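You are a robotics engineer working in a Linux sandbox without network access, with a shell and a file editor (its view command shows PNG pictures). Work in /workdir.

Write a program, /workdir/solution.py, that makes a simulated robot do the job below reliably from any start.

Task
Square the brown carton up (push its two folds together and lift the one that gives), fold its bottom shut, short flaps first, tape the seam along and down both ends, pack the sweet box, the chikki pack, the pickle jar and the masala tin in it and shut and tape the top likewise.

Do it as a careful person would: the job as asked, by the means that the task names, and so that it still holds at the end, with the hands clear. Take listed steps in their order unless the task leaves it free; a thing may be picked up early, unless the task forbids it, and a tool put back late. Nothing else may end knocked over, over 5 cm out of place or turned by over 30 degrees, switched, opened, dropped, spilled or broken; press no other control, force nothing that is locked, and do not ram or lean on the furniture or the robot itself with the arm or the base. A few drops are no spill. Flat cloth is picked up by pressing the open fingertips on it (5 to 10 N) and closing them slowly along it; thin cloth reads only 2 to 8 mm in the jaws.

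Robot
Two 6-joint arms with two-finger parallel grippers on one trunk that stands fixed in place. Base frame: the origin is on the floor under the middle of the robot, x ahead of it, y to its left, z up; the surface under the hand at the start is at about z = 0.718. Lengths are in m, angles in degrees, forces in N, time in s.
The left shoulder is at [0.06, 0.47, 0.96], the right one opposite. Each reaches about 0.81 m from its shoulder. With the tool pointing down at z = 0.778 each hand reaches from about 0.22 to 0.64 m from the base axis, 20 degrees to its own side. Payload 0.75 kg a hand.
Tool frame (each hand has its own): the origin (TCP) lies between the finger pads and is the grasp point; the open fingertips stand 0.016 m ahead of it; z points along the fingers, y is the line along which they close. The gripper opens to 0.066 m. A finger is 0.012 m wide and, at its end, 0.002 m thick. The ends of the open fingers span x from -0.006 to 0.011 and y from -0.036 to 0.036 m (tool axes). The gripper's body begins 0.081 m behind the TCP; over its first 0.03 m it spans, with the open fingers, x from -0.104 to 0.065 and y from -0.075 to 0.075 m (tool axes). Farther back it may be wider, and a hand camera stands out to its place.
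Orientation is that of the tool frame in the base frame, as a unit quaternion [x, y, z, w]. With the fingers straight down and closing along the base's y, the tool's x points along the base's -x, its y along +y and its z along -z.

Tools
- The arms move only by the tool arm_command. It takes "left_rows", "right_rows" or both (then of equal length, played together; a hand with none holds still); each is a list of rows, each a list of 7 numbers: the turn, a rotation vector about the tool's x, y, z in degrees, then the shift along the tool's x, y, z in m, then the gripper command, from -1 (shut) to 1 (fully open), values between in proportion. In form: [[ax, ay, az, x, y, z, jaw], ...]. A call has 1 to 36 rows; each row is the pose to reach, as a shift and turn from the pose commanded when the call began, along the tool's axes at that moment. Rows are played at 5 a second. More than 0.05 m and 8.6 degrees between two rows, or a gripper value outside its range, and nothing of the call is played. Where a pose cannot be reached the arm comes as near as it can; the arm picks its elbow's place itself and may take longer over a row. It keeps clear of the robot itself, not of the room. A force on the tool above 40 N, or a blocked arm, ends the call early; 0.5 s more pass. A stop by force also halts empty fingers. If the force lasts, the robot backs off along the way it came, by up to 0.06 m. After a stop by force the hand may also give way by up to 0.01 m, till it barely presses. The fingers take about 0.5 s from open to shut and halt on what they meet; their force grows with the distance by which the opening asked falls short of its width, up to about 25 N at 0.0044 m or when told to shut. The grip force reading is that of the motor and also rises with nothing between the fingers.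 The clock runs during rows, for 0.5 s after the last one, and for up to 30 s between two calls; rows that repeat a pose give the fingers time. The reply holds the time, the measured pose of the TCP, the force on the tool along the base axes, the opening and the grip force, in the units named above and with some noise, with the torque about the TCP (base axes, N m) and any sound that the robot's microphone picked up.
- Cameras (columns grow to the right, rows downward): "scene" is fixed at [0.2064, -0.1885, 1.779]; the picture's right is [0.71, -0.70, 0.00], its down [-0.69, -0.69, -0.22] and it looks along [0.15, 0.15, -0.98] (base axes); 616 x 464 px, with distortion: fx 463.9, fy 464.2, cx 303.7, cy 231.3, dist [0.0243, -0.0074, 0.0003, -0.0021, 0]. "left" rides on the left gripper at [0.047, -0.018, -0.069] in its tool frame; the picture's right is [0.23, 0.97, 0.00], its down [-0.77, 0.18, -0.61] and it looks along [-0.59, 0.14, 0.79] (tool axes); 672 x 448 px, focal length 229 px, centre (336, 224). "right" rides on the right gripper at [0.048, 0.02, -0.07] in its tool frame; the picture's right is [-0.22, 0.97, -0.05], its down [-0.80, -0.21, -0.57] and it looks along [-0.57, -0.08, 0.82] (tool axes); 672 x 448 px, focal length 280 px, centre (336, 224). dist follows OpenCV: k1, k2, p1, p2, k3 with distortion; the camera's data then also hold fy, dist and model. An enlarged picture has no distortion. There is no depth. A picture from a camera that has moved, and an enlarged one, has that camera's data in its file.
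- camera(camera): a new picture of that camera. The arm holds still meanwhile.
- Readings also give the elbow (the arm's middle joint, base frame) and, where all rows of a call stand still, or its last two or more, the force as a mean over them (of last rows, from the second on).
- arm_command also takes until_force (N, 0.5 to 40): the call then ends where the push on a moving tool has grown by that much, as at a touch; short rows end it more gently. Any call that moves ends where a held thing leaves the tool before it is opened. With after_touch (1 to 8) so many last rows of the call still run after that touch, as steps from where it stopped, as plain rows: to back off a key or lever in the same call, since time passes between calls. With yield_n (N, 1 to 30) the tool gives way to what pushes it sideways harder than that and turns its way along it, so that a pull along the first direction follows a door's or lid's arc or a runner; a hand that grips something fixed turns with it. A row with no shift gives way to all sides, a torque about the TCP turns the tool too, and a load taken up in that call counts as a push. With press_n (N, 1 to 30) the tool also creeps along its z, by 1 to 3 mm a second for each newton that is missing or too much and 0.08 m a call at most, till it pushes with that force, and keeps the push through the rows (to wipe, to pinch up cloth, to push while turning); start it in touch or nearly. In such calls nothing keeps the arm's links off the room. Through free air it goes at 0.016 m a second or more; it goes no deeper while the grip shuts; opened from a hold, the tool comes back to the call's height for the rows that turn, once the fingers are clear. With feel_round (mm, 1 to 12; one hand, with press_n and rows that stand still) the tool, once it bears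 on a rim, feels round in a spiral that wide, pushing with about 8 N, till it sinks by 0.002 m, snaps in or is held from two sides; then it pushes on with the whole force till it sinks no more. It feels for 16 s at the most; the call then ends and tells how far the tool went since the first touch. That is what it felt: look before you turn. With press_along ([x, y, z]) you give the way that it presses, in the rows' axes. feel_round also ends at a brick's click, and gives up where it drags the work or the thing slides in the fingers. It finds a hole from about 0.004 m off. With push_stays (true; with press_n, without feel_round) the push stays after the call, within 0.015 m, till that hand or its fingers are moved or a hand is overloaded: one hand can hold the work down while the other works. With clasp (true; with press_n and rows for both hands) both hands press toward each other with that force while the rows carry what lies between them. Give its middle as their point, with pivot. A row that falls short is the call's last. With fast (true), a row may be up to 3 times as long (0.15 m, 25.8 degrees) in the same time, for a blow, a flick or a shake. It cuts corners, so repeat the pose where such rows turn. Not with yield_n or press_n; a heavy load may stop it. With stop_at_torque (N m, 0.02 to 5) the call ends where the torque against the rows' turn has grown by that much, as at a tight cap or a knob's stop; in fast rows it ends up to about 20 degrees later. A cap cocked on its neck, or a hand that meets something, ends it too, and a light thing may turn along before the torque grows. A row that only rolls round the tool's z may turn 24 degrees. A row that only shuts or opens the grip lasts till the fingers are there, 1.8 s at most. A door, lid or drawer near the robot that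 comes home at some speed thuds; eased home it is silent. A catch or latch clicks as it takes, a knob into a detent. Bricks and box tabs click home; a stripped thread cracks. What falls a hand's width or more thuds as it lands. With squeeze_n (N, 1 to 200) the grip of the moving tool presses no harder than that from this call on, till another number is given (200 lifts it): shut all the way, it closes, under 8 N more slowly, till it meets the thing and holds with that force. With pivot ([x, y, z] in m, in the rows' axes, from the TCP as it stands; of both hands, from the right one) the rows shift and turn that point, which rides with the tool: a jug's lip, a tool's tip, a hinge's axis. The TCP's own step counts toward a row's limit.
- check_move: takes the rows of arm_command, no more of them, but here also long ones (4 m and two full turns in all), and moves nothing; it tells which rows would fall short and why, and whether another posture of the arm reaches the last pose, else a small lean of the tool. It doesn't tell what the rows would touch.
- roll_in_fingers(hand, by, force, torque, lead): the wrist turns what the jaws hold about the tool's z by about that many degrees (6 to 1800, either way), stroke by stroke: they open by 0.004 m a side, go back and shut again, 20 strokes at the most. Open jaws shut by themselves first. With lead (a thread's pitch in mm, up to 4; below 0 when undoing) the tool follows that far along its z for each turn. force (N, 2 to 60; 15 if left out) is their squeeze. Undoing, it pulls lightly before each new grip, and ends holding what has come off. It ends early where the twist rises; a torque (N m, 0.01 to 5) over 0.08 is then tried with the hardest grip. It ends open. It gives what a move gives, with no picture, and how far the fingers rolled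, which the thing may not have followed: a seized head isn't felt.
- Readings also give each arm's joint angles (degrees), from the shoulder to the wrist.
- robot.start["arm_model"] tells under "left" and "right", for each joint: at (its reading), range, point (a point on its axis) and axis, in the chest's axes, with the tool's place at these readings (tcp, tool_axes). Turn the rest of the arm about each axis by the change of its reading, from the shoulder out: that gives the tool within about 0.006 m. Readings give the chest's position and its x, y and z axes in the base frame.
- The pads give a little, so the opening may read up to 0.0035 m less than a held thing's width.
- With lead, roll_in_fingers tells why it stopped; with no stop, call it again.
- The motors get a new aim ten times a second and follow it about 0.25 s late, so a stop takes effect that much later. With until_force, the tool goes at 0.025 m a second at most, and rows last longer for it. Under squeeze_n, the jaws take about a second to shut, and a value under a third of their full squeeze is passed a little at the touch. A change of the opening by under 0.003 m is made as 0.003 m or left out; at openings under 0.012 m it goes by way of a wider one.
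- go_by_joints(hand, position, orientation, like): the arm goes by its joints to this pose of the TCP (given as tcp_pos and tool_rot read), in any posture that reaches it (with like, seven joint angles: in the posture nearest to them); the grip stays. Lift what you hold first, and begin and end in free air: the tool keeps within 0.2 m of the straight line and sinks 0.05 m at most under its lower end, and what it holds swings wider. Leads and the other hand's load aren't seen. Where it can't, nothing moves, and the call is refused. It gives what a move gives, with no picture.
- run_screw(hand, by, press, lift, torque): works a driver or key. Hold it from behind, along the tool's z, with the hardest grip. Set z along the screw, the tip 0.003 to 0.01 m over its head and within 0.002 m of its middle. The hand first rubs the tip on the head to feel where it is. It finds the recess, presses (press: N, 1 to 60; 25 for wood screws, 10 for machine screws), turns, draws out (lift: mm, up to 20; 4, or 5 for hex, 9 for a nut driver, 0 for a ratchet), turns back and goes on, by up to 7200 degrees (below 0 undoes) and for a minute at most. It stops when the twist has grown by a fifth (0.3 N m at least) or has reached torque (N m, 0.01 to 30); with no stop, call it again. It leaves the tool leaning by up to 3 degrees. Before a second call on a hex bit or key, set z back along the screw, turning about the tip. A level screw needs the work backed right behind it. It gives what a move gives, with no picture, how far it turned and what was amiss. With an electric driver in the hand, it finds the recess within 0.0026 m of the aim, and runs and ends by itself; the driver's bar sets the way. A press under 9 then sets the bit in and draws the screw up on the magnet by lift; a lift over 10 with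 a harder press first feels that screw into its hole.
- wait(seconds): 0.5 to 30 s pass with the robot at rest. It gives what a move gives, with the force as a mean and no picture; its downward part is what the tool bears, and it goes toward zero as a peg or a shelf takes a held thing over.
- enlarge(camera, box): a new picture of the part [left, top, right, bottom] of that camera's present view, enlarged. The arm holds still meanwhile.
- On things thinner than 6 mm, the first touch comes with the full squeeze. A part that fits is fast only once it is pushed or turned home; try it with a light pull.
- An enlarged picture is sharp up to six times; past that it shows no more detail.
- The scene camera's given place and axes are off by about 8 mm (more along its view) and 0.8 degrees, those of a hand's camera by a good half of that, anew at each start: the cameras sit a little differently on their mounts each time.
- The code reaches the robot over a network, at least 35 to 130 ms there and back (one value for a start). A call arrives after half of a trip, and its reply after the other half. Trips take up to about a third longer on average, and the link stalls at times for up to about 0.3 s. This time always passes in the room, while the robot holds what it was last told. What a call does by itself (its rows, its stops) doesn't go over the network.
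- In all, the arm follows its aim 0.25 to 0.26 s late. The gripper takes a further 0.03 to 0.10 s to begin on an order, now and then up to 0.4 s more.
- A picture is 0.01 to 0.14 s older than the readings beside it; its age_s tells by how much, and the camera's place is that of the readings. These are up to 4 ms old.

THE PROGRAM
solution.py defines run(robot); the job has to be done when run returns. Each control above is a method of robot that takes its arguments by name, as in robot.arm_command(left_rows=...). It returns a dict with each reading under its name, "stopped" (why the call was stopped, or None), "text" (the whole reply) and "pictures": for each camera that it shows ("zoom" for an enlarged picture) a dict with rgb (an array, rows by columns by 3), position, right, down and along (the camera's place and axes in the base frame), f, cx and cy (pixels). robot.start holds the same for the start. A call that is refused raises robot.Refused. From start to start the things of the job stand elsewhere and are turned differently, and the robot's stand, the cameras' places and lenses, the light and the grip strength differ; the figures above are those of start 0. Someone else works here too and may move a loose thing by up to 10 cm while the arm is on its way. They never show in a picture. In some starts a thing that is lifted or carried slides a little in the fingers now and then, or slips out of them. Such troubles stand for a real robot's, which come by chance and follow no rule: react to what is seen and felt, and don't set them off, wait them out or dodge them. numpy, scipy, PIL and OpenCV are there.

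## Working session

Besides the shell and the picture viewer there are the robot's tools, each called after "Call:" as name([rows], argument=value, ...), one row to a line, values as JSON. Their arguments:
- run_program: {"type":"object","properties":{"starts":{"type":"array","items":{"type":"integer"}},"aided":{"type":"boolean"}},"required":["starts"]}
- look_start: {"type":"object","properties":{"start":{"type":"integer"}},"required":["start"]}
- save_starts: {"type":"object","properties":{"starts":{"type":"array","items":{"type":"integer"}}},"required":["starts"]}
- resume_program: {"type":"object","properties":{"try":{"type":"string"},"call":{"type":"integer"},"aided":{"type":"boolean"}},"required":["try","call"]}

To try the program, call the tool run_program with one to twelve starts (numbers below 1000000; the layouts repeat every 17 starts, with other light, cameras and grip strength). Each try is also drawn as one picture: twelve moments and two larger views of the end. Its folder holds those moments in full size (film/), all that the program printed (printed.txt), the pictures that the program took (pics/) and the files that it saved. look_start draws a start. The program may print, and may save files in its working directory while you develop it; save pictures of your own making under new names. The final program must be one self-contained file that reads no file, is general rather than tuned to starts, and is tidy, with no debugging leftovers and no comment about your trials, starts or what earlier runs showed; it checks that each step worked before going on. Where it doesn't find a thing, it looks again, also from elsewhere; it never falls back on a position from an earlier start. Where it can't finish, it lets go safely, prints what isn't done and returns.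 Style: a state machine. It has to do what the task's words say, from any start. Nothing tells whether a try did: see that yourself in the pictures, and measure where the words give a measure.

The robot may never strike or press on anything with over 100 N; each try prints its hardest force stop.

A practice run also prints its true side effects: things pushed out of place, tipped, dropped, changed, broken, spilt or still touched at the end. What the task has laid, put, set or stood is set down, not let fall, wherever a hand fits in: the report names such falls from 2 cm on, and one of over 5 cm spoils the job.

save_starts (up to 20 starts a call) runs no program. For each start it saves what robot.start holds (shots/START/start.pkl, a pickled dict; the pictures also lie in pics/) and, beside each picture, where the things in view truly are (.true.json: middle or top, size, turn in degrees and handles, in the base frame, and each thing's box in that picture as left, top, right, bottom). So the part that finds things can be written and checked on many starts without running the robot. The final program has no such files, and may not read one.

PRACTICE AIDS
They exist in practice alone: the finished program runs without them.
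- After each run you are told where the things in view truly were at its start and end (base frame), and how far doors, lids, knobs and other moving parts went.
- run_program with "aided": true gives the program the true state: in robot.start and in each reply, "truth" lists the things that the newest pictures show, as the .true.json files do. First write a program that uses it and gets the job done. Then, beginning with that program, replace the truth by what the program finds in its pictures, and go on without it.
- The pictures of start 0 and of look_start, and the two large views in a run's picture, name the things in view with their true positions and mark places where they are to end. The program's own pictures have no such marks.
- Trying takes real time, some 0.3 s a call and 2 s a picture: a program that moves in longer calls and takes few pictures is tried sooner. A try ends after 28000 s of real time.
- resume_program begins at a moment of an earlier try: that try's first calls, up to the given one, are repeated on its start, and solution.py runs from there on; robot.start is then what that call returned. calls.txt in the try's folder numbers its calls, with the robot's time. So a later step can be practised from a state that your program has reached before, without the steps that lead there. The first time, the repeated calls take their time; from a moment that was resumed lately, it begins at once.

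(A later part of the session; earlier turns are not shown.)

Call:
run_program(starts=[714,715,716,717,718,719,720,721,722,723,724,725])

```text
start 714: the program ran to its end; ended at 1216 s after 709 calls; force stops 0; side effects: none; picture: runs/085_start714/film.png
truly, at the start (base frame, m): brown carton middle [0.401, -0.123, 0.72], turned -69.0 degrees; sweet box middle [0.518, 0.155, 0.736], turned -78.0 degrees; brown carton inside top [0.354, -0.14, 0.797], turned -69.0 degrees; chikki pack middle [0.378, 0.119, 0.732], turned -90.0 degrees; pickle jar middle [0.363, 0.25, 0.749], turned 76.0 degrees; masala tin middle [0.449, 0.25, 0.742], turned -1.0 degrees; brown carton left bottom flap middle [0.304, -0.121, 0.727], turned to 0.0 degrees (shut 90.0, open 0.0); brown carton front bottom flap middle [0.313, -0.156, 0.72], turned to 0.0 degrees (shut 90.0, open 0.0); brown carton left wall middle [0.388, -0.09, 0.727], turned to 2.0 degrees (shut 90.0, open 0.0); brown carton back bottom flap middle [0.366, -0.296, 0.729], turned to 0.0 degrees (shut 90.0, open 0.0); brown carton left top flap middle [0.473, -0.058, 0.727], turned to 0.0 degrees (shut 90.0, open 0.0); brown carton back wall middle [0.453, -0.263, 0.729], turned to 178.0 degrees (shut 90.0, open 0.0); brown carton front top flap middle [0.489, -0.09, 0.72], turned to 0.0 degrees (shut 90.0, open 0.0); brown carton back top flap middle [0.541, -0.23, 0.729], turned to 0.0 degrees (shut 90.0, open 0.0)
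truly, at the end (base frame, m): brown carton middle [0.377, -0.156, 0.776], turned 158.0 degrees; red tape gun middle [0.398, -0.629, 0.747], turned -62.0 degrees
truly, parts that move: brown carton left bottom flap turns from 90 (shut) to 0 (open) degrees: 0 at the start, 0 to 172 on the way, 89.7 at the end; brown carton front bottom flap turns from 90 (shut) to 0 (open) degrees: 0 at the start, -7.1 to 90.5 on the way, 90.1 at the end; brown carton left wall turns from 90 (shut) to 0 (open) degrees: 2 at the start, 2 to 135 on the way, 87.5 at the end; brown carton back bottom flap turns from 90 (shut) to 0 (open) degrees: 0 at the start, -7.8 to 90.5 on the way, 90.1 at the end; brown carton left top flap turns from 90 (shut) to 0 (open) degrees: 0 at the start, -1 to 172 on the way, 101.8 at the end; brown carton back wall turns from 90 (shut) to 0 (open) degrees: 178 at the start, 45 to 178 on the way, 92.5 at the end; brown carton front top flap turns from 90 (shut) to 0 (open) degrees: 0 at the start, -150.1 to 90.6 on the way, 90.6 at the end; brown carton back top flap turns from 90 (shut) to 0 (open) degrees: 0 at the start, -151.3 to 90.7 on the way, 90.6 at the end
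pack: the chikki pack has been moved
The carton is packed and taped.

start 715: the program ran to its end; ended at 1359 s after 762 calls; force stops 0; side effects: none; picture: runs/085_start715/film.png
truly, at the start (base frame, m): brown carton middle [0.385, -0.137, 0.714], turned -73.0 degrees; sweet box middle [0.473, 0.232, 0.731], turned -130.0 degrees; brown carton inside top [0.337, -0.151, 0.791], turned -73.0 degrees; chikki pack middle [0.352, 0.102, 0.726], turned 86.0 degrees; pickle jar middle [0.338, 0.236, 0.741], turned 166.0 degrees; masala tin middle [0.51, 0.071, 0.734], turned -53.0 degrees; brown carton back bottom flap middle [0.339, -0.307, 0.723], turned to 0.0 degrees (shut 90.0, open 0.0); brown carton back wall middle [0.428, -0.28, 0.723], turned to 178.0 degrees (shut 90.0, open 0.0); brown carton front bottom flap middle [0.295, -0.164, 0.714], turned to 0.0 degrees (shut 90.0, open 0.0); brown carton left bottom flap middle [0.288, -0.129, 0.721], turned to 0.0 degrees (shut 90.0, open 0.0); brown carton left wall middle [0.374, -0.103, 0.721], turned to 2.0 degrees (shut 90.0, open 0.0); brown carton back top flap middle [0.518, -0.252, 0.723], turned to 0.0 degrees (shut 90.0, open 0.0); brown carton front top flap middle [0.474, -0.109, 0.714], turned to 0.0 degrees (shut 90.0, open 0.0); brown carton left top flap middle [0.46, -0.077, 0.721], turned to 0.0 degrees (shut 90.0, open 0.0); red tape gun middle [0.523, -0.462, 0.742], turned 29.0 degrees
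truly, at the end (base frame, m): brown carton middle [0.376, -0.151, 0.77], turned 159.0 degrees; red tape gun middle [0.525, -0.463, 0.742], turned 29.0 degrees
truly, parts that move: brown carton back bottom flap turns from 90 (shut) to 0 (open) degrees: 0 at the start, -7.7 to 90.5 on the way, 90.1 at the end; brown carton back wall turns from 90 (shut) to 0 (open) degrees: 178 at the start, 45 to 178 on the way, 92.3 at the end; brown carton front bottom flap turns from 90 (shut) to 0 (open) degrees: 0 at the start, -7.3 to 90.5 on the way, 90 at the end; brown carton left bottom flap turns from 90 (shut) to 0 (open) degrees: 0 at the start, 0 to 172 on the way, 89.7 at the end; brown carton left wall turns from 90 (shut) to 0 (open) degrees: 2 at the start, 2 to 135 on the way, 87.7 at the end; brown carton back top flap turns from 90 (shut) to 0 (open) degrees: 0 at the start, -149.9 to 90.7 on the way, 90.6 at the end; brown carton front top flap turns from 90 (shut) to 0 (open) degrees: 0 at the start, -149.2 to 90.7 on the way, 90.6 at the end; brown carton left top flap turns from 90 (shut) to 0 (open) degrees: 0 at the start, 0 to 172 on the way, 102.1 at the end
The carton is packed and taped.

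start 716: the program ran to its end; ended at 1321 s after 771 calls; force stops 0; side effects: none; picture: runs/085_start716/film.png
truly, at the start (base frame, m): brown carton middle [0.467, -0.07, 0.713], turned -84.0 degrees; sweet box middle [0.398, 0.142, 0.728], turned 170.0 degrees; brown carton inside top [0.418, -0.075, 0.79], turned -84.0 degrees; chikki pack middle [0.403, 0.253, 0.725], turned 167.0 degrees; pickle jar middle [0.27, 0.347, 0.74], turned 69.0 degrees; masala tin middle [0.287, 0.13, 0.734], turned -77.0 degrees; brown carton left bottom flap middle [0.374, -0.044, 0.719], turned to 0.0 degrees (shut 90.0, open 0.0); brown carton front bottom flap middle [0.374, -0.079, 0.713], turned to 0.0 degrees (shut 90.0, open 0.0); brown carton left wall middle [0.464, -0.035, 0.719], turned to 2.0 degrees (shut 90.0, open 0.0); brown carton back bottom flap middle [0.388, -0.228, 0.722], turned to 0.0 degrees (shut 90.0, open 0.0); brown carton back wall middle [0.482, -0.219, 0.722], turned to 178.0 degrees (shut 90.0, open 0.0); brown carton left top flap middle [0.553, -0.027, 0.719], turned to 0.0 degrees (shut 90.0, open 0.0); brown carton front top flap middle [0.561, -0.061, 0.713], turned to 0.0 degrees (shut 90.0, open 0.0)
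truly, at the end (base frame, m): brown carton middle [0.381, -0.152, 0.769], turned 159.0 degrees; red tape gun middle [0.503, -0.437, 0.74], turned 9.0 degrees
truly, parts that move: brown carton left bottom flap turns from 90 (shut) to 0 (open) degrees: 0 at the start, 0 to 172 on the way, 89.9 at the end; brown carton front bottom flap turns from 90 (shut) to 0 (open) degrees: 0 at the start, -6.8 to 90.5 on the way, 90.2 at the end; brown carton left wall turns from 90 (shut) to 0 (open) degrees: 2 at the start, 2 to 135 on the way, 87.4 at the end; brown carton back bottom flap turns from 90 (shut) to 0 (open) degrees: 0 at the start, -6.9 to 90.5 on the way, 90.1 at the end; brown carton back wall turns from 90 (shut) to 0 (open) degrees: 178 at the start, 45 to 178 on the way, 92.5 at the end; brown carton left top flap turns from 90 (shut) to 0 (open) degrees: 0 at the start, 0 to 172 on the way, 102 at the end; brown carton front top flap turns from 90 (shut) to 0 (open) degrees: 0 at the start, -150.5 to 90.6 on the way, 90.5 at the end; brown carton back top flap turns from 90 (shut) to 0 (open) degrees: 0 at the start, -151.4 to 90.6 on the way, 90.6 at the end
clear_table: the sweet box has been moved
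The carton is packed and taped.

start 717: the program ran to its end; ended at 1320 s after 744 calls; force stops 0; side effects: none; picture: runs/085_start717/film.png
truly, at the start (base frame, m): brown carton middle [0.3, -0.236, 0.719], turned -107.0 degrees; sweet box middle [0.39, 0.087, 0.735], turned 22.0 degrees; brown carton inside top [0.253, -0.221, 0.796], turned -107.0 degrees; chikki pack middle [0.502, 0.004, 0.73], turned -170.0 degrees; pickle jar middle [0.365, 0.273, 0.746], turned 153.0 degrees; masala tin middle [0.415, -0.011, 0.741], turned 92.0 degrees; brown carton left top flap middle [0.396, -0.229, 0.726], turned to 0.0 degrees (shut 90.0, open 0.0); brown carton front top flap middle [0.39, -0.264, 0.719], turned to 0.0 degrees (shut 90.0, open 0.0); brown carton left wall middle [0.31, -0.202, 0.726], turned to 2.0 degrees (shut 90.0, open 0.0); brown carton back top flap middle [0.345, -0.407, 0.728], turned to 0.0 degrees (shut 90.0, open 0.0); brown carton back wall middle [0.255, -0.379, 0.728], turned to 178.0 degrees (shut 90.0, open 0.0); brown carton left bottom flap middle [0.224, -0.176, 0.726], turned to 0.0 degrees (shut 90.0, open 0.0); brown carton front bottom flap middle [0.21, -0.208, 0.719], turned to 0.0 degrees (shut 90.0, open 0.0); brown carton back bottom flap middle [0.166, -0.351, 0.728], turned to 0.0 degrees (shut 90.0, open 0.0); red tape gun middle [0.34, -0.58, 0.746], turned 1.0 degrees; leaflet middle [0.7, -0.212, 0.85], turned -100.0 degrees
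truly, at the end (base frame, m): brown carton middle [0.383, -0.151, 0.775], turned 158.0 degrees; red tape gun middle [0.342, -0.583, 0.746], turned 1.0 degrees
truly, parts that move: brown carton left top flap turns from 90 (shut) to 0 (open) degrees: 0 at the start, 0 to 172 on the way, 102.1 at the end; brown carton front top flap turns from 90 (shut) to 0 (open) degrees: 0 at the start, -150 to 90.6 on the way, 90.5 at the end; brown carton left wall turns from 90 (shut) to 0 (open) degrees: 2 at the start, 2 to 135 on the way, 87.5 at the end; brown carton back top flap turns from 90 (shut) to 0 (open) degrees: 0 at the start, -151.5 to 90.7 on the way, 90.6 at the end; brown carton back wall turns from 90 (shut) to 0 (open) degrees: 178 at the start, 45 to 178 on the way, 92.5 at the end; brown carton left bottom flap turns from 90 (shut) to 0 (open) degrees: 0 at the start, 0 to 172 on the way, 89.8 at the end; brown carton front bottom flap turns from 90 (shut) to 0 (open) degrees: 0 at the start, -6.2 to 90.5 on the way, 90.1 at the end; brown carton back bottom flap turns from 90 (shut) to 0 (open) degrees: 0 at the start, -7.6 to 90.5 on the way, 90.1 at the end
The carton is packed and taped.

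start 718: the program ran to its end; ended at 1344 s after 741 calls; force stops 0; side effects: none; picture: runs/085_start718/film.png
truly, at the start (base frame, m): brown carton middle [0.377, -0.106, 0.727], turned -77.0 degrees; sweet box middle [0.362, 0.311, 0.744], turned 5.0 degrees; brown carton inside top [0.329, -0.117, 0.804], turned -77.0 degrees; chikki pack middle [0.6, 0.039, 0.74], turned -174.0 degrees; pickle jar middle [0.492, 0.088, 0.753], turned -27.0 degrees; masala tin middle [0.369, 0.166, 0.748], turned 18.0 degrees; brown carton back wall middle [0.412, -0.252, 0.737], turned to 178.0 degrees (shut 90.0, open 0.0); brown carton back bottom flap middle [0.321, -0.273, 0.737], turned to 0.0 degrees (shut 90.0, open 0.0); brown carton left wall middle [0.369, -0.072, 0.734], turned to 2.0 degrees (shut 90.0, open 0.0); brown carton front bottom flap middle [0.286, -0.128, 0.727], turned to 0.0 degrees (shut 90.0, open 0.0); brown carton left bottom flap middle [0.282, -0.093, 0.734], turned to 0.0 degrees (shut 90.0, open 0.0); brown carton back top flap middle [0.503, -0.23, 0.737], turned to 0.0 degrees (shut 90.0, open 0.0); brown carton front top flap middle [0.469, -0.084, 0.727], turned to 0.0 degrees (shut 90.0, open 0.0); brown carton left top flap middle [0.457, -0.051, 0.734], turned to 0.0 degrees (shut 90.0, open 0.0); red tape gun middle [0.398, -0.477, 0.755], turned 2.0 degrees
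truly, at the end (base frame, m): brown carton middle [0.377, -0.152, 0.783], turned 159.0 degrees; red tape gun middle [0.399, -0.48, 0.755], turned 2.0 degrees
truly, parts that move: brown carton back wall turns from 90 (shut) to 0 (open) degrees: 178 at the start, 45 to 178 on the way, 92.6 at the end; brown carton back bottom flap turns from 90 (shut) to 0 (open) degrees: 0 at the start, -5.9 to 90.5 on the way, 90.1 at the end; brown carton left wall turns from 90 (shut) to 0 (open) degrees: 2 at the start, 2 to 135 on the way, 87.4 at the end; brown carton front bottom flap turns from 90 (shut) to 0 (open) degrees: 0 at the start, -5.7 to 90.5 on the way, 90 at the end; brown carton left bottom flap turns from 90 (shut) to 0 (open) degrees: 0 at the start, 0 to 172 on the way, 89.7 at the end; brown carton back top flap turns from 90 (shut) to 0 (open) degrees: 0 at the start, -151.9 to 90.7 on the way, 90.6 at the end; brown carton front top flap turns from 90 (shut) to 0 (open) degrees: 0 at the start, -150.6 to 90.7 on the way, 90.6 at the end; brown carton left top flap turns from 90 (shut) to 0 (open) degrees: 0 at the start, -4.4 to 172 on the way, 103 at the end
The carton is packed and taped.

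start 719: the program ran to its end; ended at 1291 s after 731 calls; force stops 0; side effects: none; picture: runs/085_start719/film.png
truly, at the start (base frame, m): brown carton middle [0.378, -0.126, 0.717], turned -77.0 degrees; sweet box middle [0.444, 0.126, 0.733], turned 107.0 degrees; brown carton inside top [0.329, -0.137, 0.793], turned -77.0 degrees; chikki pack middle [0.574, 0.098, 0.729], turned 116.0 degrees; pickle jar middle [0.302, 0.115, 0.745], turned 120.0 degrees; masala tin middle [0.286, 0.282, 0.737], turned -172.0 degrees; brown carton back wall middle [0.41, -0.272, 0.726], turned to 178.0 degrees (shut 90.0, open 0.0); brown carton left wall middle [0.37, -0.092, 0.723], turned to 2.0 degrees (shut 90.0, open 0.0); brown carton back bottom flap middle [0.319, -0.293, 0.726], turned to 0.0 degrees (shut 90.0, open 0.0); brown carton front bottom flap middle [0.286, -0.146, 0.717], turned to 0.0 degrees (shut 90.0, open 0.0); brown carton left bottom flap middle [0.282, -0.111, 0.723], turned to 0.0 degrees (shut 90.0, open 0.0); brown carton back top flap middle [0.502, -0.252, 0.726], turned to 0.0 degrees (shut 90.0, open 0.0); brown carton front top flap middle [0.469, -0.105, 0.717], turned to 0.0 degrees (shut 90.0, open 0.0); brown carton left top flap middle [0.458, -0.072, 0.723], turned to 0.0 degrees (shut 90.0, open 0.0); red tape gun middle [0.583, -0.428, 0.744], turned 55.0 degrees
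truly, at the end (base frame, m): brown carton middle [0.381, -0.15, 0.772], turned 160.0 degrees
truly, parts that move: brown carton back wall turns from 90 (shut) to 0 (open) degrees: 178 at the start, 45 to 178 on the way, 92.6 at the end; brown carton left wall turns from 90 (shut) to 0 (open) degrees: 2 at the start, 2 to 135 on the way, 87.4 at the end; brown carton back bottom flap turns from 90 (shut) to 0 (open) degrees: 0 at the start, -7.5 to 90.5 on the way, 90.1 at the end; brown carton front bottom flap turns from 90 (shut) to 0 (open) degrees: 0 at the start, -6.7 to 90.5 on the way, 90 at the end; brown carton left bottom flap turns from 90 (shut) to 0 (open) degrees: 0 at the start, 0 to 172 on the way, 89.7 at the end; brown carton back top flap turns from 90 (shut) to 0 (open) degrees: 0 at the start, -151.1 to 90.7 on the way, 90.6 at the end; brown carton front top flap turns from 90 (shut) to 0 (open) degrees: 0 at the start, -153.2 to 90.6 on the way, 90.6 at the end; brown carton left top flap turns from 90 (shut) to 0 (open) degrees: 0 at the start, -2.3 to 172 on the way, 102.1 at the end
The carton is packed and taped.

start 720: the program ran to its end; ended at 1285 s after 739 calls; force stops 0; side effects: none; picture: runs/085_start720/film.png
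truly, at the start (base frame, m): brown carton middle [0.367, -0.234, 0.715], turned -87.0 degrees; sweet box middle [0.343, 0.214, 0.732], turned 165.0 degrees; brown carton inside top [0.317, -0.236, 0.792], turned -87.0 degrees; chikki pack middle [0.452, -0.001, 0.729], turned -155.0 degrees; pickle jar middle [0.335, 0.06, 0.744], turned 174.0 degrees; masala tin middle [0.316, -0.046, 0.738], turned 146.0 degrees; brown carton back wall middle [0.375, -0.383, 0.724], turned to 178.0 degrees (shut 90.0, open 0.0); brown carton back top flap middle [0.469, -0.378, 0.724], turned to 0.0 degrees (shut 90.0, open 0.0); brown carton back bottom flap middle [0.281, -0.389, 0.724], turned to 0.0 degrees (shut 90.0, open 0.0); brown carton front top flap middle [0.46, -0.228, 0.715], turned to 0.0 degrees (shut 90.0, open 0.0); brown carton left wall middle [0.365, -0.199, 0.722], turned to 2.0 degrees (shut 90.0, open 0.0); brown carton left top flap middle [0.454, -0.194, 0.722], turned to 0.0 degrees (shut 90.0, open 0.0); brown carton front bottom flap middle [0.273, -0.239, 0.715], turned to 0.0 degrees (shut 90.0, open 0.0); brown carton left bottom flap middle [0.275, -0.204, 0.722], turned to 0.0 degrees (shut 90.0, open 0.0); leaflet middle [0.686, -0.353, 0.846], turned -100.0 degrees; red tape gun middle [0.32, -0.668, 0.742], turned 67.0 degrees
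truly, at the end (base frame, m): brown carton middle [0.385, -0.148, 0.771], turned 160.0 degrees; red tape gun middle [0.321, -0.666, 0.742], turned 68.0 degrees
truly, parts that move: brown carton back wall turns from 90 (shut) to 0 (open) degrees: 178 at the start, 45 to 178 on the way, 92.6 at the end; brown carton back top flap turns from 90 (shut) to 0 (open) degrees: 0 at the start, -149.3 to 90.7 on the way, 90.6 at the end; brown carton back bottom flap turns from 90 (shut) to 0 (open) degrees: 0 at the start, -8.4 to 90.5 on the way, 90.1 at the end; brown carton front top flap turns from 90 (shut) to 0 (open) degrees: 0 at the start, -149.3 to 90.7 on the way, 90.6 at the end; brown carton left wall turns from 90 (shut) to 0 (open) degrees: 2 at the start, 2 to 135 on the way, 87.4 at the end; brown carton left top flap turns from 90 (shut) to 0 (open) degrees: 0 at the start, -1.6 to 172 on the way, 102.1 at the end; brown carton front bottom flap turns from 90 (shut) to 0 (open) degrees: 0 at the start, -7.2 to 90.5 on the way, 90.1 at the end; brown carton left bottom flap turns from 90 (shut) to 0 (open) degrees: 0 at the start, 0 to 172 on the way, 89.7 at the end
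The carton is packed and taped.

start 721: the program ran to its end; ended at 1261 s after 730 calls; force stops 0; side effects: none; picture: runs/085_start721/film.png
truly, at the start (base frame, m): brown carton middle [0.349, -0.116, 0.714], turned -117.0 degrees; sweet box middle [0.434, 0.293, 0.729], turned -114.0 degrees; brown carton inside top [0.305, -0.093, 0.791], turned -117.0 degrees; chikki pack middle [0.531, 0.052, 0.727], turned 132.0 degrees; pickle jar middle [0.368, 0.134, 0.74], turned -144.0 degrees; masala tin middle [0.331, 0.326, 0.734], turned -161.0 degrees; brown carton left wall middle [0.365, -0.085, 0.72], turned to 2.0 degrees (shut 90.0, open 0.0); brown carton left top flap middle [0.446, -0.125, 0.72], turned to 0.0 degrees (shut 90.0, open 0.0); brown carton front top flap middle [0.433, -0.158, 0.714], turned to 0.0 degrees (shut 90.0, open 0.0); brown carton left bottom flap middle [0.285, -0.044, 0.72], turned to 0.0 degrees (shut 90.0, open 0.0); brown carton front bottom flap middle [0.266, -0.073, 0.714], turned to 0.0 degrees (shut 90.0, open 0.0); brown carton back wall middle [0.281, -0.249, 0.723], turned to 178.0 degrees (shut 90.0, open 0.0); brown carton back top flap middle [0.365, -0.292, 0.723], turned to 0.0 degrees (shut 90.0, open 0.0); brown carton back bottom flap middle [0.198, -0.207, 0.723], turned to 0.0 degrees (shut 90.0, open 0.0); leaflet middle [0.694, -0.318, 0.845], turned -93.0 degrees
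truly, at the end (base frame, m): brown carton middle [0.382, -0.149, 0.77], turned 159.0 degrees; red tape gun middle [0.287, -0.53, 0.741], turned -76.0 degrees
truly, parts that move: brown carton left wall turns from 90 (shut) to 0 (open) degrees: 2 at the start, 2 to 135 on the way, 87.4 at the end; brown carton left top flap turns from 90 (shut) to 0 (open) degrees: 0 at the start, -0.8 to 172 on the way, 102.1 at the end; brown carton front top flap turns from 90 (shut) to 0 (open) degrees: 0 at the start, -150.5 to 90.6 on the way, 90.6 at the end; brown carton left bottom flap turns from 90 (shut) to 0 (open) degrees: 0 at the start, 0 to 172 on the way, 89.7 at the end; brown carton front bottom flap turns from 90 (shut) to 0 (open) degrees: 0 at the start, -7.4 to 90.5 on the way, 90.2 at the end; brown carton back wall turns from 90 (shut) to 0 (open) degrees: 178 at the start, 45 to 178 on the way, 92.6 at the end; brown carton back top flap turns from 90 (shut) to 0 (open) degrees: 0 at the start, -151.7 to 90.6 on the way, 90.6 at the end; brown carton back bottom flap turns from 90 (shut) to 0 (open) degrees: 0 at the start, -7.9 to 90.6 on the way, 90.2 at the end
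The carton is packed and taped.

start 722: the program ran to its end; ended at 1412 s after 792 calls; force stops 0; side effects: none; picture: runs/085_start722/film.png
truly, at the start (base frame, m): sweet box middle [0.403, 0.234, 0.741], turned -42.0 degrees; brown carton inside top [0.441, -0.178, 0.801], turned -106.0 degrees; chikki pack middle [0.501, 0.071, 0.736], turned -10.0 degrees; pickle jar middle [0.513, -0.029, 0.753], turned -113.0 degrees; masala tin middle [0.311, 0.059, 0.744], turned -114.0 degrees; brown carton left bottom flap middle [0.412, -0.133, 0.731], turned to 0.0 degrees (shut 90.0, open 0.0); brown carton front bottom flap middle [0.399, -0.166, 0.724], turned to 0.0 degrees (shut 90.0, open 0.0); brown carton back bottom flap middle [0.358, -0.31, 0.733], turned to 0.0 degrees (shut 90.0, open 0.0); brown carton left wall middle [0.499, -0.158, 0.731], turned to 2.0 degrees (shut 90.0, open 0.0); brown carton back wall middle [0.448, -0.336, 0.733], turned to 178.0 degrees (shut 90.0, open 0.0); brown carton left top flap middle [0.585, -0.182, 0.731], turned to 0.0 degrees (shut 90.0, open 0.0); brown carton front top flap middle [0.579, -0.217, 0.724], turned to 0.0 degrees (shut 90.0, open 0.0); brown carton back top flap middle [0.539, -0.361, 0.733], turned to 0.0 degrees (shut 90.0, open 0.0)
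truly, at the end (base frame, m): brown carton middle [0.376, -0.142, 0.78], turned 160.0 degrees; red tape gun middle [0.487, -0.59, 0.751], turned -2.0 degrees
truly, parts that move: brown carton left bottom flap turns from 90 (shut) to 0 (open) degrees: 0 at the start, 0 to 172 on the way, 89.7 at the end; brown carton front bottom flap turns from 90 (shut) to 0 (open) degrees: 0 at the start, -6 to 90.5 on the way, 90.1 at the end; brown carton back bottom flap turns from 90 (shut) to 0 (open) degrees: 0 at the start, -6.3 to 90.5 on the way, 90.1 at the end; brown carton left wall turns from 90 (shut) to 0 (open) degrees: 2 at the start, 2 to 135 on the way, 87.5 at the end; brown carton back wall turns from 90 (shut) to 0 (open) degrees: 178 at the start, 45 to 178 on the way, 92.5 at the end; brown carton left top flap turns from 90 (shut) to 0 (open) degrees: 0 at the start, -0.2 to 172 on the way, 102.1 at the end; brown carton front top flap turns from 90 (shut) to 0 (open) degrees: 0 at the start, -149.9 to 90.6 on the way, 90.5 at the end; brown carton back top flap turns from 90 (shut) to 0 (open) degrees: 0 at the start, -152.5 to 90.7 on the way, 90.6 at the end
clear_table: the masala tin has been moved
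pack: a move was stopped: stopped in row 5 (left hand): the held thing left the tool; the commanded pose is now the measured one
pack: a move was stopped: stopped in row 5 (left hand): the held thing left the tool; the commanded pose is now the measured one
letting go: the masala tin has slipped out
The carton is packed and taped.

start 723: the program ran to its end; ended at 1350 s after 765 calls; force stops 0; side effects: none; picture: runs/085_start723/film.png
truly, at the start (base frame, m): brown carton middle [0.404, -0.128, 0.723], turned -53.0 degrees; sweet box middle [0.448, 0.233, 0.741], turned 128.0 degrees; brown carton inside top [0.364, -0.158, 0.8], turned -53.0 degrees; chikki pack middle [0.581, 0.071, 0.737], turned -64.0 degrees; pickle jar middle [0.313, 0.077, 0.748], turned 162.0 degrees; masala tin middle [0.342, 0.239, 0.746], turned -35.0 degrees; brown carton left wall middle [0.382, -0.1, 0.73], turned to 2.0 degrees (shut 90.0, open 0.0); brown carton left bottom flap middle [0.311, -0.155, 0.73], turned to 0.0 degrees (shut 90.0, open 0.0); brown carton front bottom flap middle [0.329, -0.185, 0.723], turned to 0.0 degrees (shut 90.0, open 0.0); brown carton back wall middle [0.494, -0.248, 0.733], turned to 178.0 degrees (shut 90.0, open 0.0); brown carton back bottom flap middle [0.419, -0.305, 0.733], turned to 0.0 degrees (shut 90.0, open 0.0); brown carton left top flap middle [0.454, -0.046, 0.73], turned to 0.0 degrees (shut 90.0, open 0.0); brown carton front top flap middle [0.478, -0.072, 0.723], turned to 0.0 degrees (shut 90.0, open 0.0); brown carton back top flap middle [0.569, -0.191, 0.733], turned to 0.0 degrees (shut 90.0, open 0.0); red tape gun middle [0.356, -0.467, 0.751], turned -58.0 degrees; leaflet middle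 [0.768, -0.317, 0.854], turned -102.0 degrees
truly, at the end (base frame, m): brown carton middle [0.381, -0.148, 0.779], turned 159.0 degrees; red tape gun middle [0.357, -0.469, 0.751], turned -58.0 degrees
truly, parts that move: brown carton left wall turns from 90 (shut) to 0 (open) degrees: 2 at the start, 2 to 135 on the way, 87.6 at the end; brown carton left bottom flap turns from 90 (shut) to 0 (open) degrees: 0 at the start, 0 to 172 on the way, 89.7 at the end; brown carton front bottom flap turns from 90 (shut) to 0 (open) degrees: 0 at the start, -6.2 to 90.5 on the way, 90.1 at the end; brown carton back wall turns from 90 (shut) to 0 (open) degrees: 178 at the start, 45 to 178 on the way, 92.4 at the end; brown carton back bottom flap turns from 90 (shut) to 0 (open) degrees: 0 at the start, -6.6 to 90.5 on the way, 90.1 at the end; brown carton left top flap turns from 90 (shut) to 0 (open) degrees: 0 at the start, -1.5 to 172 on the way, 101.9 at the end; brown carton front top flap turns from 90 (shut) to 0 (open) degrees: 0 at the start, -149.2 to 90.6 on the way, 90.5 at the end; brown carton back top flap turns from 90 (shut) to 0 (open) degrees: 0 at the start, -152.1 to 90.7 on the way, 90.6 at the end
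The carton is packed and taped.

start 724: the program ran to its end; ended at 1367 s after 792 calls; force stops 0; side effects: none; picture: runs/085_start724/film.png
truly, at the start (base frame, m): brown carton middle [0.506, -0.176, 0.727], turned -139.0 degrees; sweet box middle [0.659, 0.233, 0.744], turned 91.0 degrees; brown carton inside top [0.474, -0.138, 0.804], turned -139.0 degrees; chikki pack middle [0.377, 0.261, 0.74], turned -86.0 degrees; pickle jar middle [0.558, 0.279, 0.754], turned -74.0 degrees; masala tin middle [0.445, 0.036, 0.747], turned -119.0 degrees; brown carton back bottom flap middle [0.332, -0.203, 0.736], turned to 0.0 degrees (shut 90.0, open 0.0); brown carton front bottom flap middle [0.445, -0.105, 0.727], turned to 0.0 degrees (shut 90.0, open 0.0); brown carton left bottom flap middle [0.474, -0.085, 0.734], turned to 0.0 degrees (shut 90.0, open 0.0); brown carton back wall middle [0.393, -0.274, 0.736], turned to 178.0 degrees (shut 90.0, open 0.0); brown carton left wall middle [0.533, -0.153, 0.734], turned to 2.0 degrees (shut 90.0, open 0.0); brown carton back top flap middle [0.454, -0.345, 0.736], turned to 0.0 degrees (shut 90.0, open 0.0); brown carton front top flap middle [0.568, -0.247, 0.727], turned to 0.0 degrees (shut 90.0, open 0.0); brown carton left top flap middle [0.592, -0.221, 0.734], turned to 0.0 degrees (shut 90.0, open 0.0); red tape gun middle [0.421, -0.465, 0.754], turned -15.0 degrees
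truly, at the end (base frame, m): brown carton middle [0.382, -0.15, 0.783], turned 159.0 degrees; red tape gun middle [0.421, -0.469, 0.754], turned -14.0 degrees
truly, parts that move: brown carton back bottom flap turns from 90 (shut) to 0 (open) degrees: 0 at the start, -6.2 to 90.5 on the way, 90.1 at the end; brown carton front bottom flap turns from 90 (shut) to 0 (open) degrees: 0 at the start, -6.5 to 90.5 on the way, 90.1 at the end; brown carton left bottom flap turns from 90 (shut) to 0 (open) degrees: 0 at the start, 0 to 172 on the way, 89.9 at the end; brown carton back wall turns from 90 (shut) to 0 (open) degrees: 178 at the start, 45 to 178 on the way, 92.6 at the end; brown carton left wall turns from 90 (shut) to 0 (open) degrees: 2 at the start, 2 to 135 on the way, 87.4 at the end; brown carton back top flap turns from 90 (shut) to 0 (open) degrees: 0 at the start, -153.1 to 90.7 on the way, 90.6 at the end; brown carton front top flap turns from 90 (shut) to 0 (open) degrees: 0 at the start, -149.3 to 90.6 on the way, 90.6 at the end; brown carton left top flap turns from 90 (shut) to 0 (open) degrees: 0 at the start, -3.9 to 172 on the way, 102.2 at the end
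The carton is packed and taped.

start 725: the program ran to its end; ended at 1277 s after 750 calls; force stops 0; side effects: none; picture: runs/085_start725/film.png
truly, at the start (base frame, m): brown carton middle [0.346, -0.01, 0.728], turned -89.0 degrees; sweet box middle [0.388, 0.322, 0.746], turned 62.0 degrees; brown carton inside top [0.296, -0.011, 0.805], turned -89.0 degrees; chikki pack middle [0.499, 0.245, 0.741], turned 127.0 degrees; pickle jar middle [0.375, 0.133, 0.756], turned -8.0 degrees; masala tin middle [0.283, 0.173, 0.75], turned -103.0 degrees; brown carton back bottom flap middle [0.255, -0.162, 0.737], turned to 0.0 degrees (shut 90.0, open 0.0); brown carton back wall middle [0.349, -0.16, 0.737], turned to 178.0 degrees (shut 90.0, open 0.0); brown carton front bottom flap middle [0.252, -0.012, 0.728], turned to 0.0 degrees (shut 90.0, open 0.0); brown carton left bottom flap middle [0.255, 0.023, 0.735], turned to 0.0 degrees (shut 90.0, open 0.0); brown carton left wall middle [0.345, 0.025, 0.735], turned to 2.0 degrees (shut 90.0, open 0.0); brown carton back top flap middle [0.443, -0.158, 0.737], turned to 0.0 degrees (shut 90.0, open 0.0); brown carton front top flap middle [0.44, -0.008, 0.728], turned to 0.0 degrees (shut 90.0, open 0.0); brown carton left top flap middle [0.435, 0.027, 0.735], turned to 0.0 degrees (shut 90.0, open 0.0)
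truly, at the end (base frame, m): brown carton middle [0.381, -0.147, 0.784], turned 159.0 degrees; red tape gun middle [0.515, -0.401, 0.755], turned 51.0 degrees
truly, parts that move: brown carton back bottom flap turns from 90 (shut) to 0 (open) degrees: 0 at the start, -6.3 to 90.5 on the way, 90.1 at the end; brown carton back wall turns from 90 (shut) to 0 (open) degrees: 178 at the start, 45 to 178 on the way, 92.6 at the end; brown carton front bottom flap turns from 90 (shut) to 0 (open) degrees: 0 at the start, -6.2 to 90.5 on the way, 90 at the end; brown carton left bottom flap turns from 90 (shut) to 0 (open) degrees: 0 at the start, 0 to 172 on the way, 89.7 at the end; brown carton left wall turns from 90 (shut) to 0 (open) degrees: 2 at the start, 2 to 135 on the way, 87.4 at the end; brown carton back top flap turns from 90 (shut) to 0 (open) degrees: 0 at the start, -150.4 to 90.7 on the way, 90.6 at the end; brown carton front top flap turns from 90 (shut) to 0 (open) degrees: 0 at the start, -150.6 to 90.6 on the way, 90.6 at the end; brown carton left top flap turns from 90 (shut) to 0 (open) degrees: 0 at the start, -2.5 to 172 on the way, 102.2 at the end
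The carton is packed and taped.
```

```bash
cd /workdir && cat fin.py && python3 fin.py 85
```

```text
"""python3 fin.py RUN -> tmp/a.png: per start the last zoom (top seam) and both end views"""
import sys,glob,cv2,numpy as np,os
rows=[]
for d in sorted(glob.glob(f'/workdir/runs/{int(sys.argv[1]):03d}_start*')):
    fs=sorted(glob.glob(d+'/pics/*.png'),key=lambda f:int(os.path.basename(f).split('_')[0]))
    kinds=[f.split('_')[-1][:-4] for f in fs]
    idx=[i for i in range(len(fs)-4) if kinds[i:i+5]==['zoom','left','right','left','right']]
    ims=[]
    if not idx: continue
    i=idx[-1]
    for f in (fs[i],fs[i+3],fs[i+4]):
        im=cv2.imread(f); h,w=im.shape[:2]
        im=im[int(h*.15):int(h*.85),int(w*.2):int(w*.8)] if 'zoom' in f else im[0:int(h*.65),int(w*.22):int(w*.78)]
        im=np.clip(255*(cv2.resize(im,(230,180))/255.)**0.7,0,255).astype(np.uint8); ims.append(im)
    im=np.hstack(ims); cv2.putText(im,d.split('start')[-1],(3,16),0,0.55,(0,255,255),2); rows.append(im)
while len(rows)%2: rows.append(rows[0]*0)
cv2.imwrite('/workdir/tmp/a.png',np.vstack([np.hstack(rows[i:i+2]) for i in range(0,len(rows),2)]))
```

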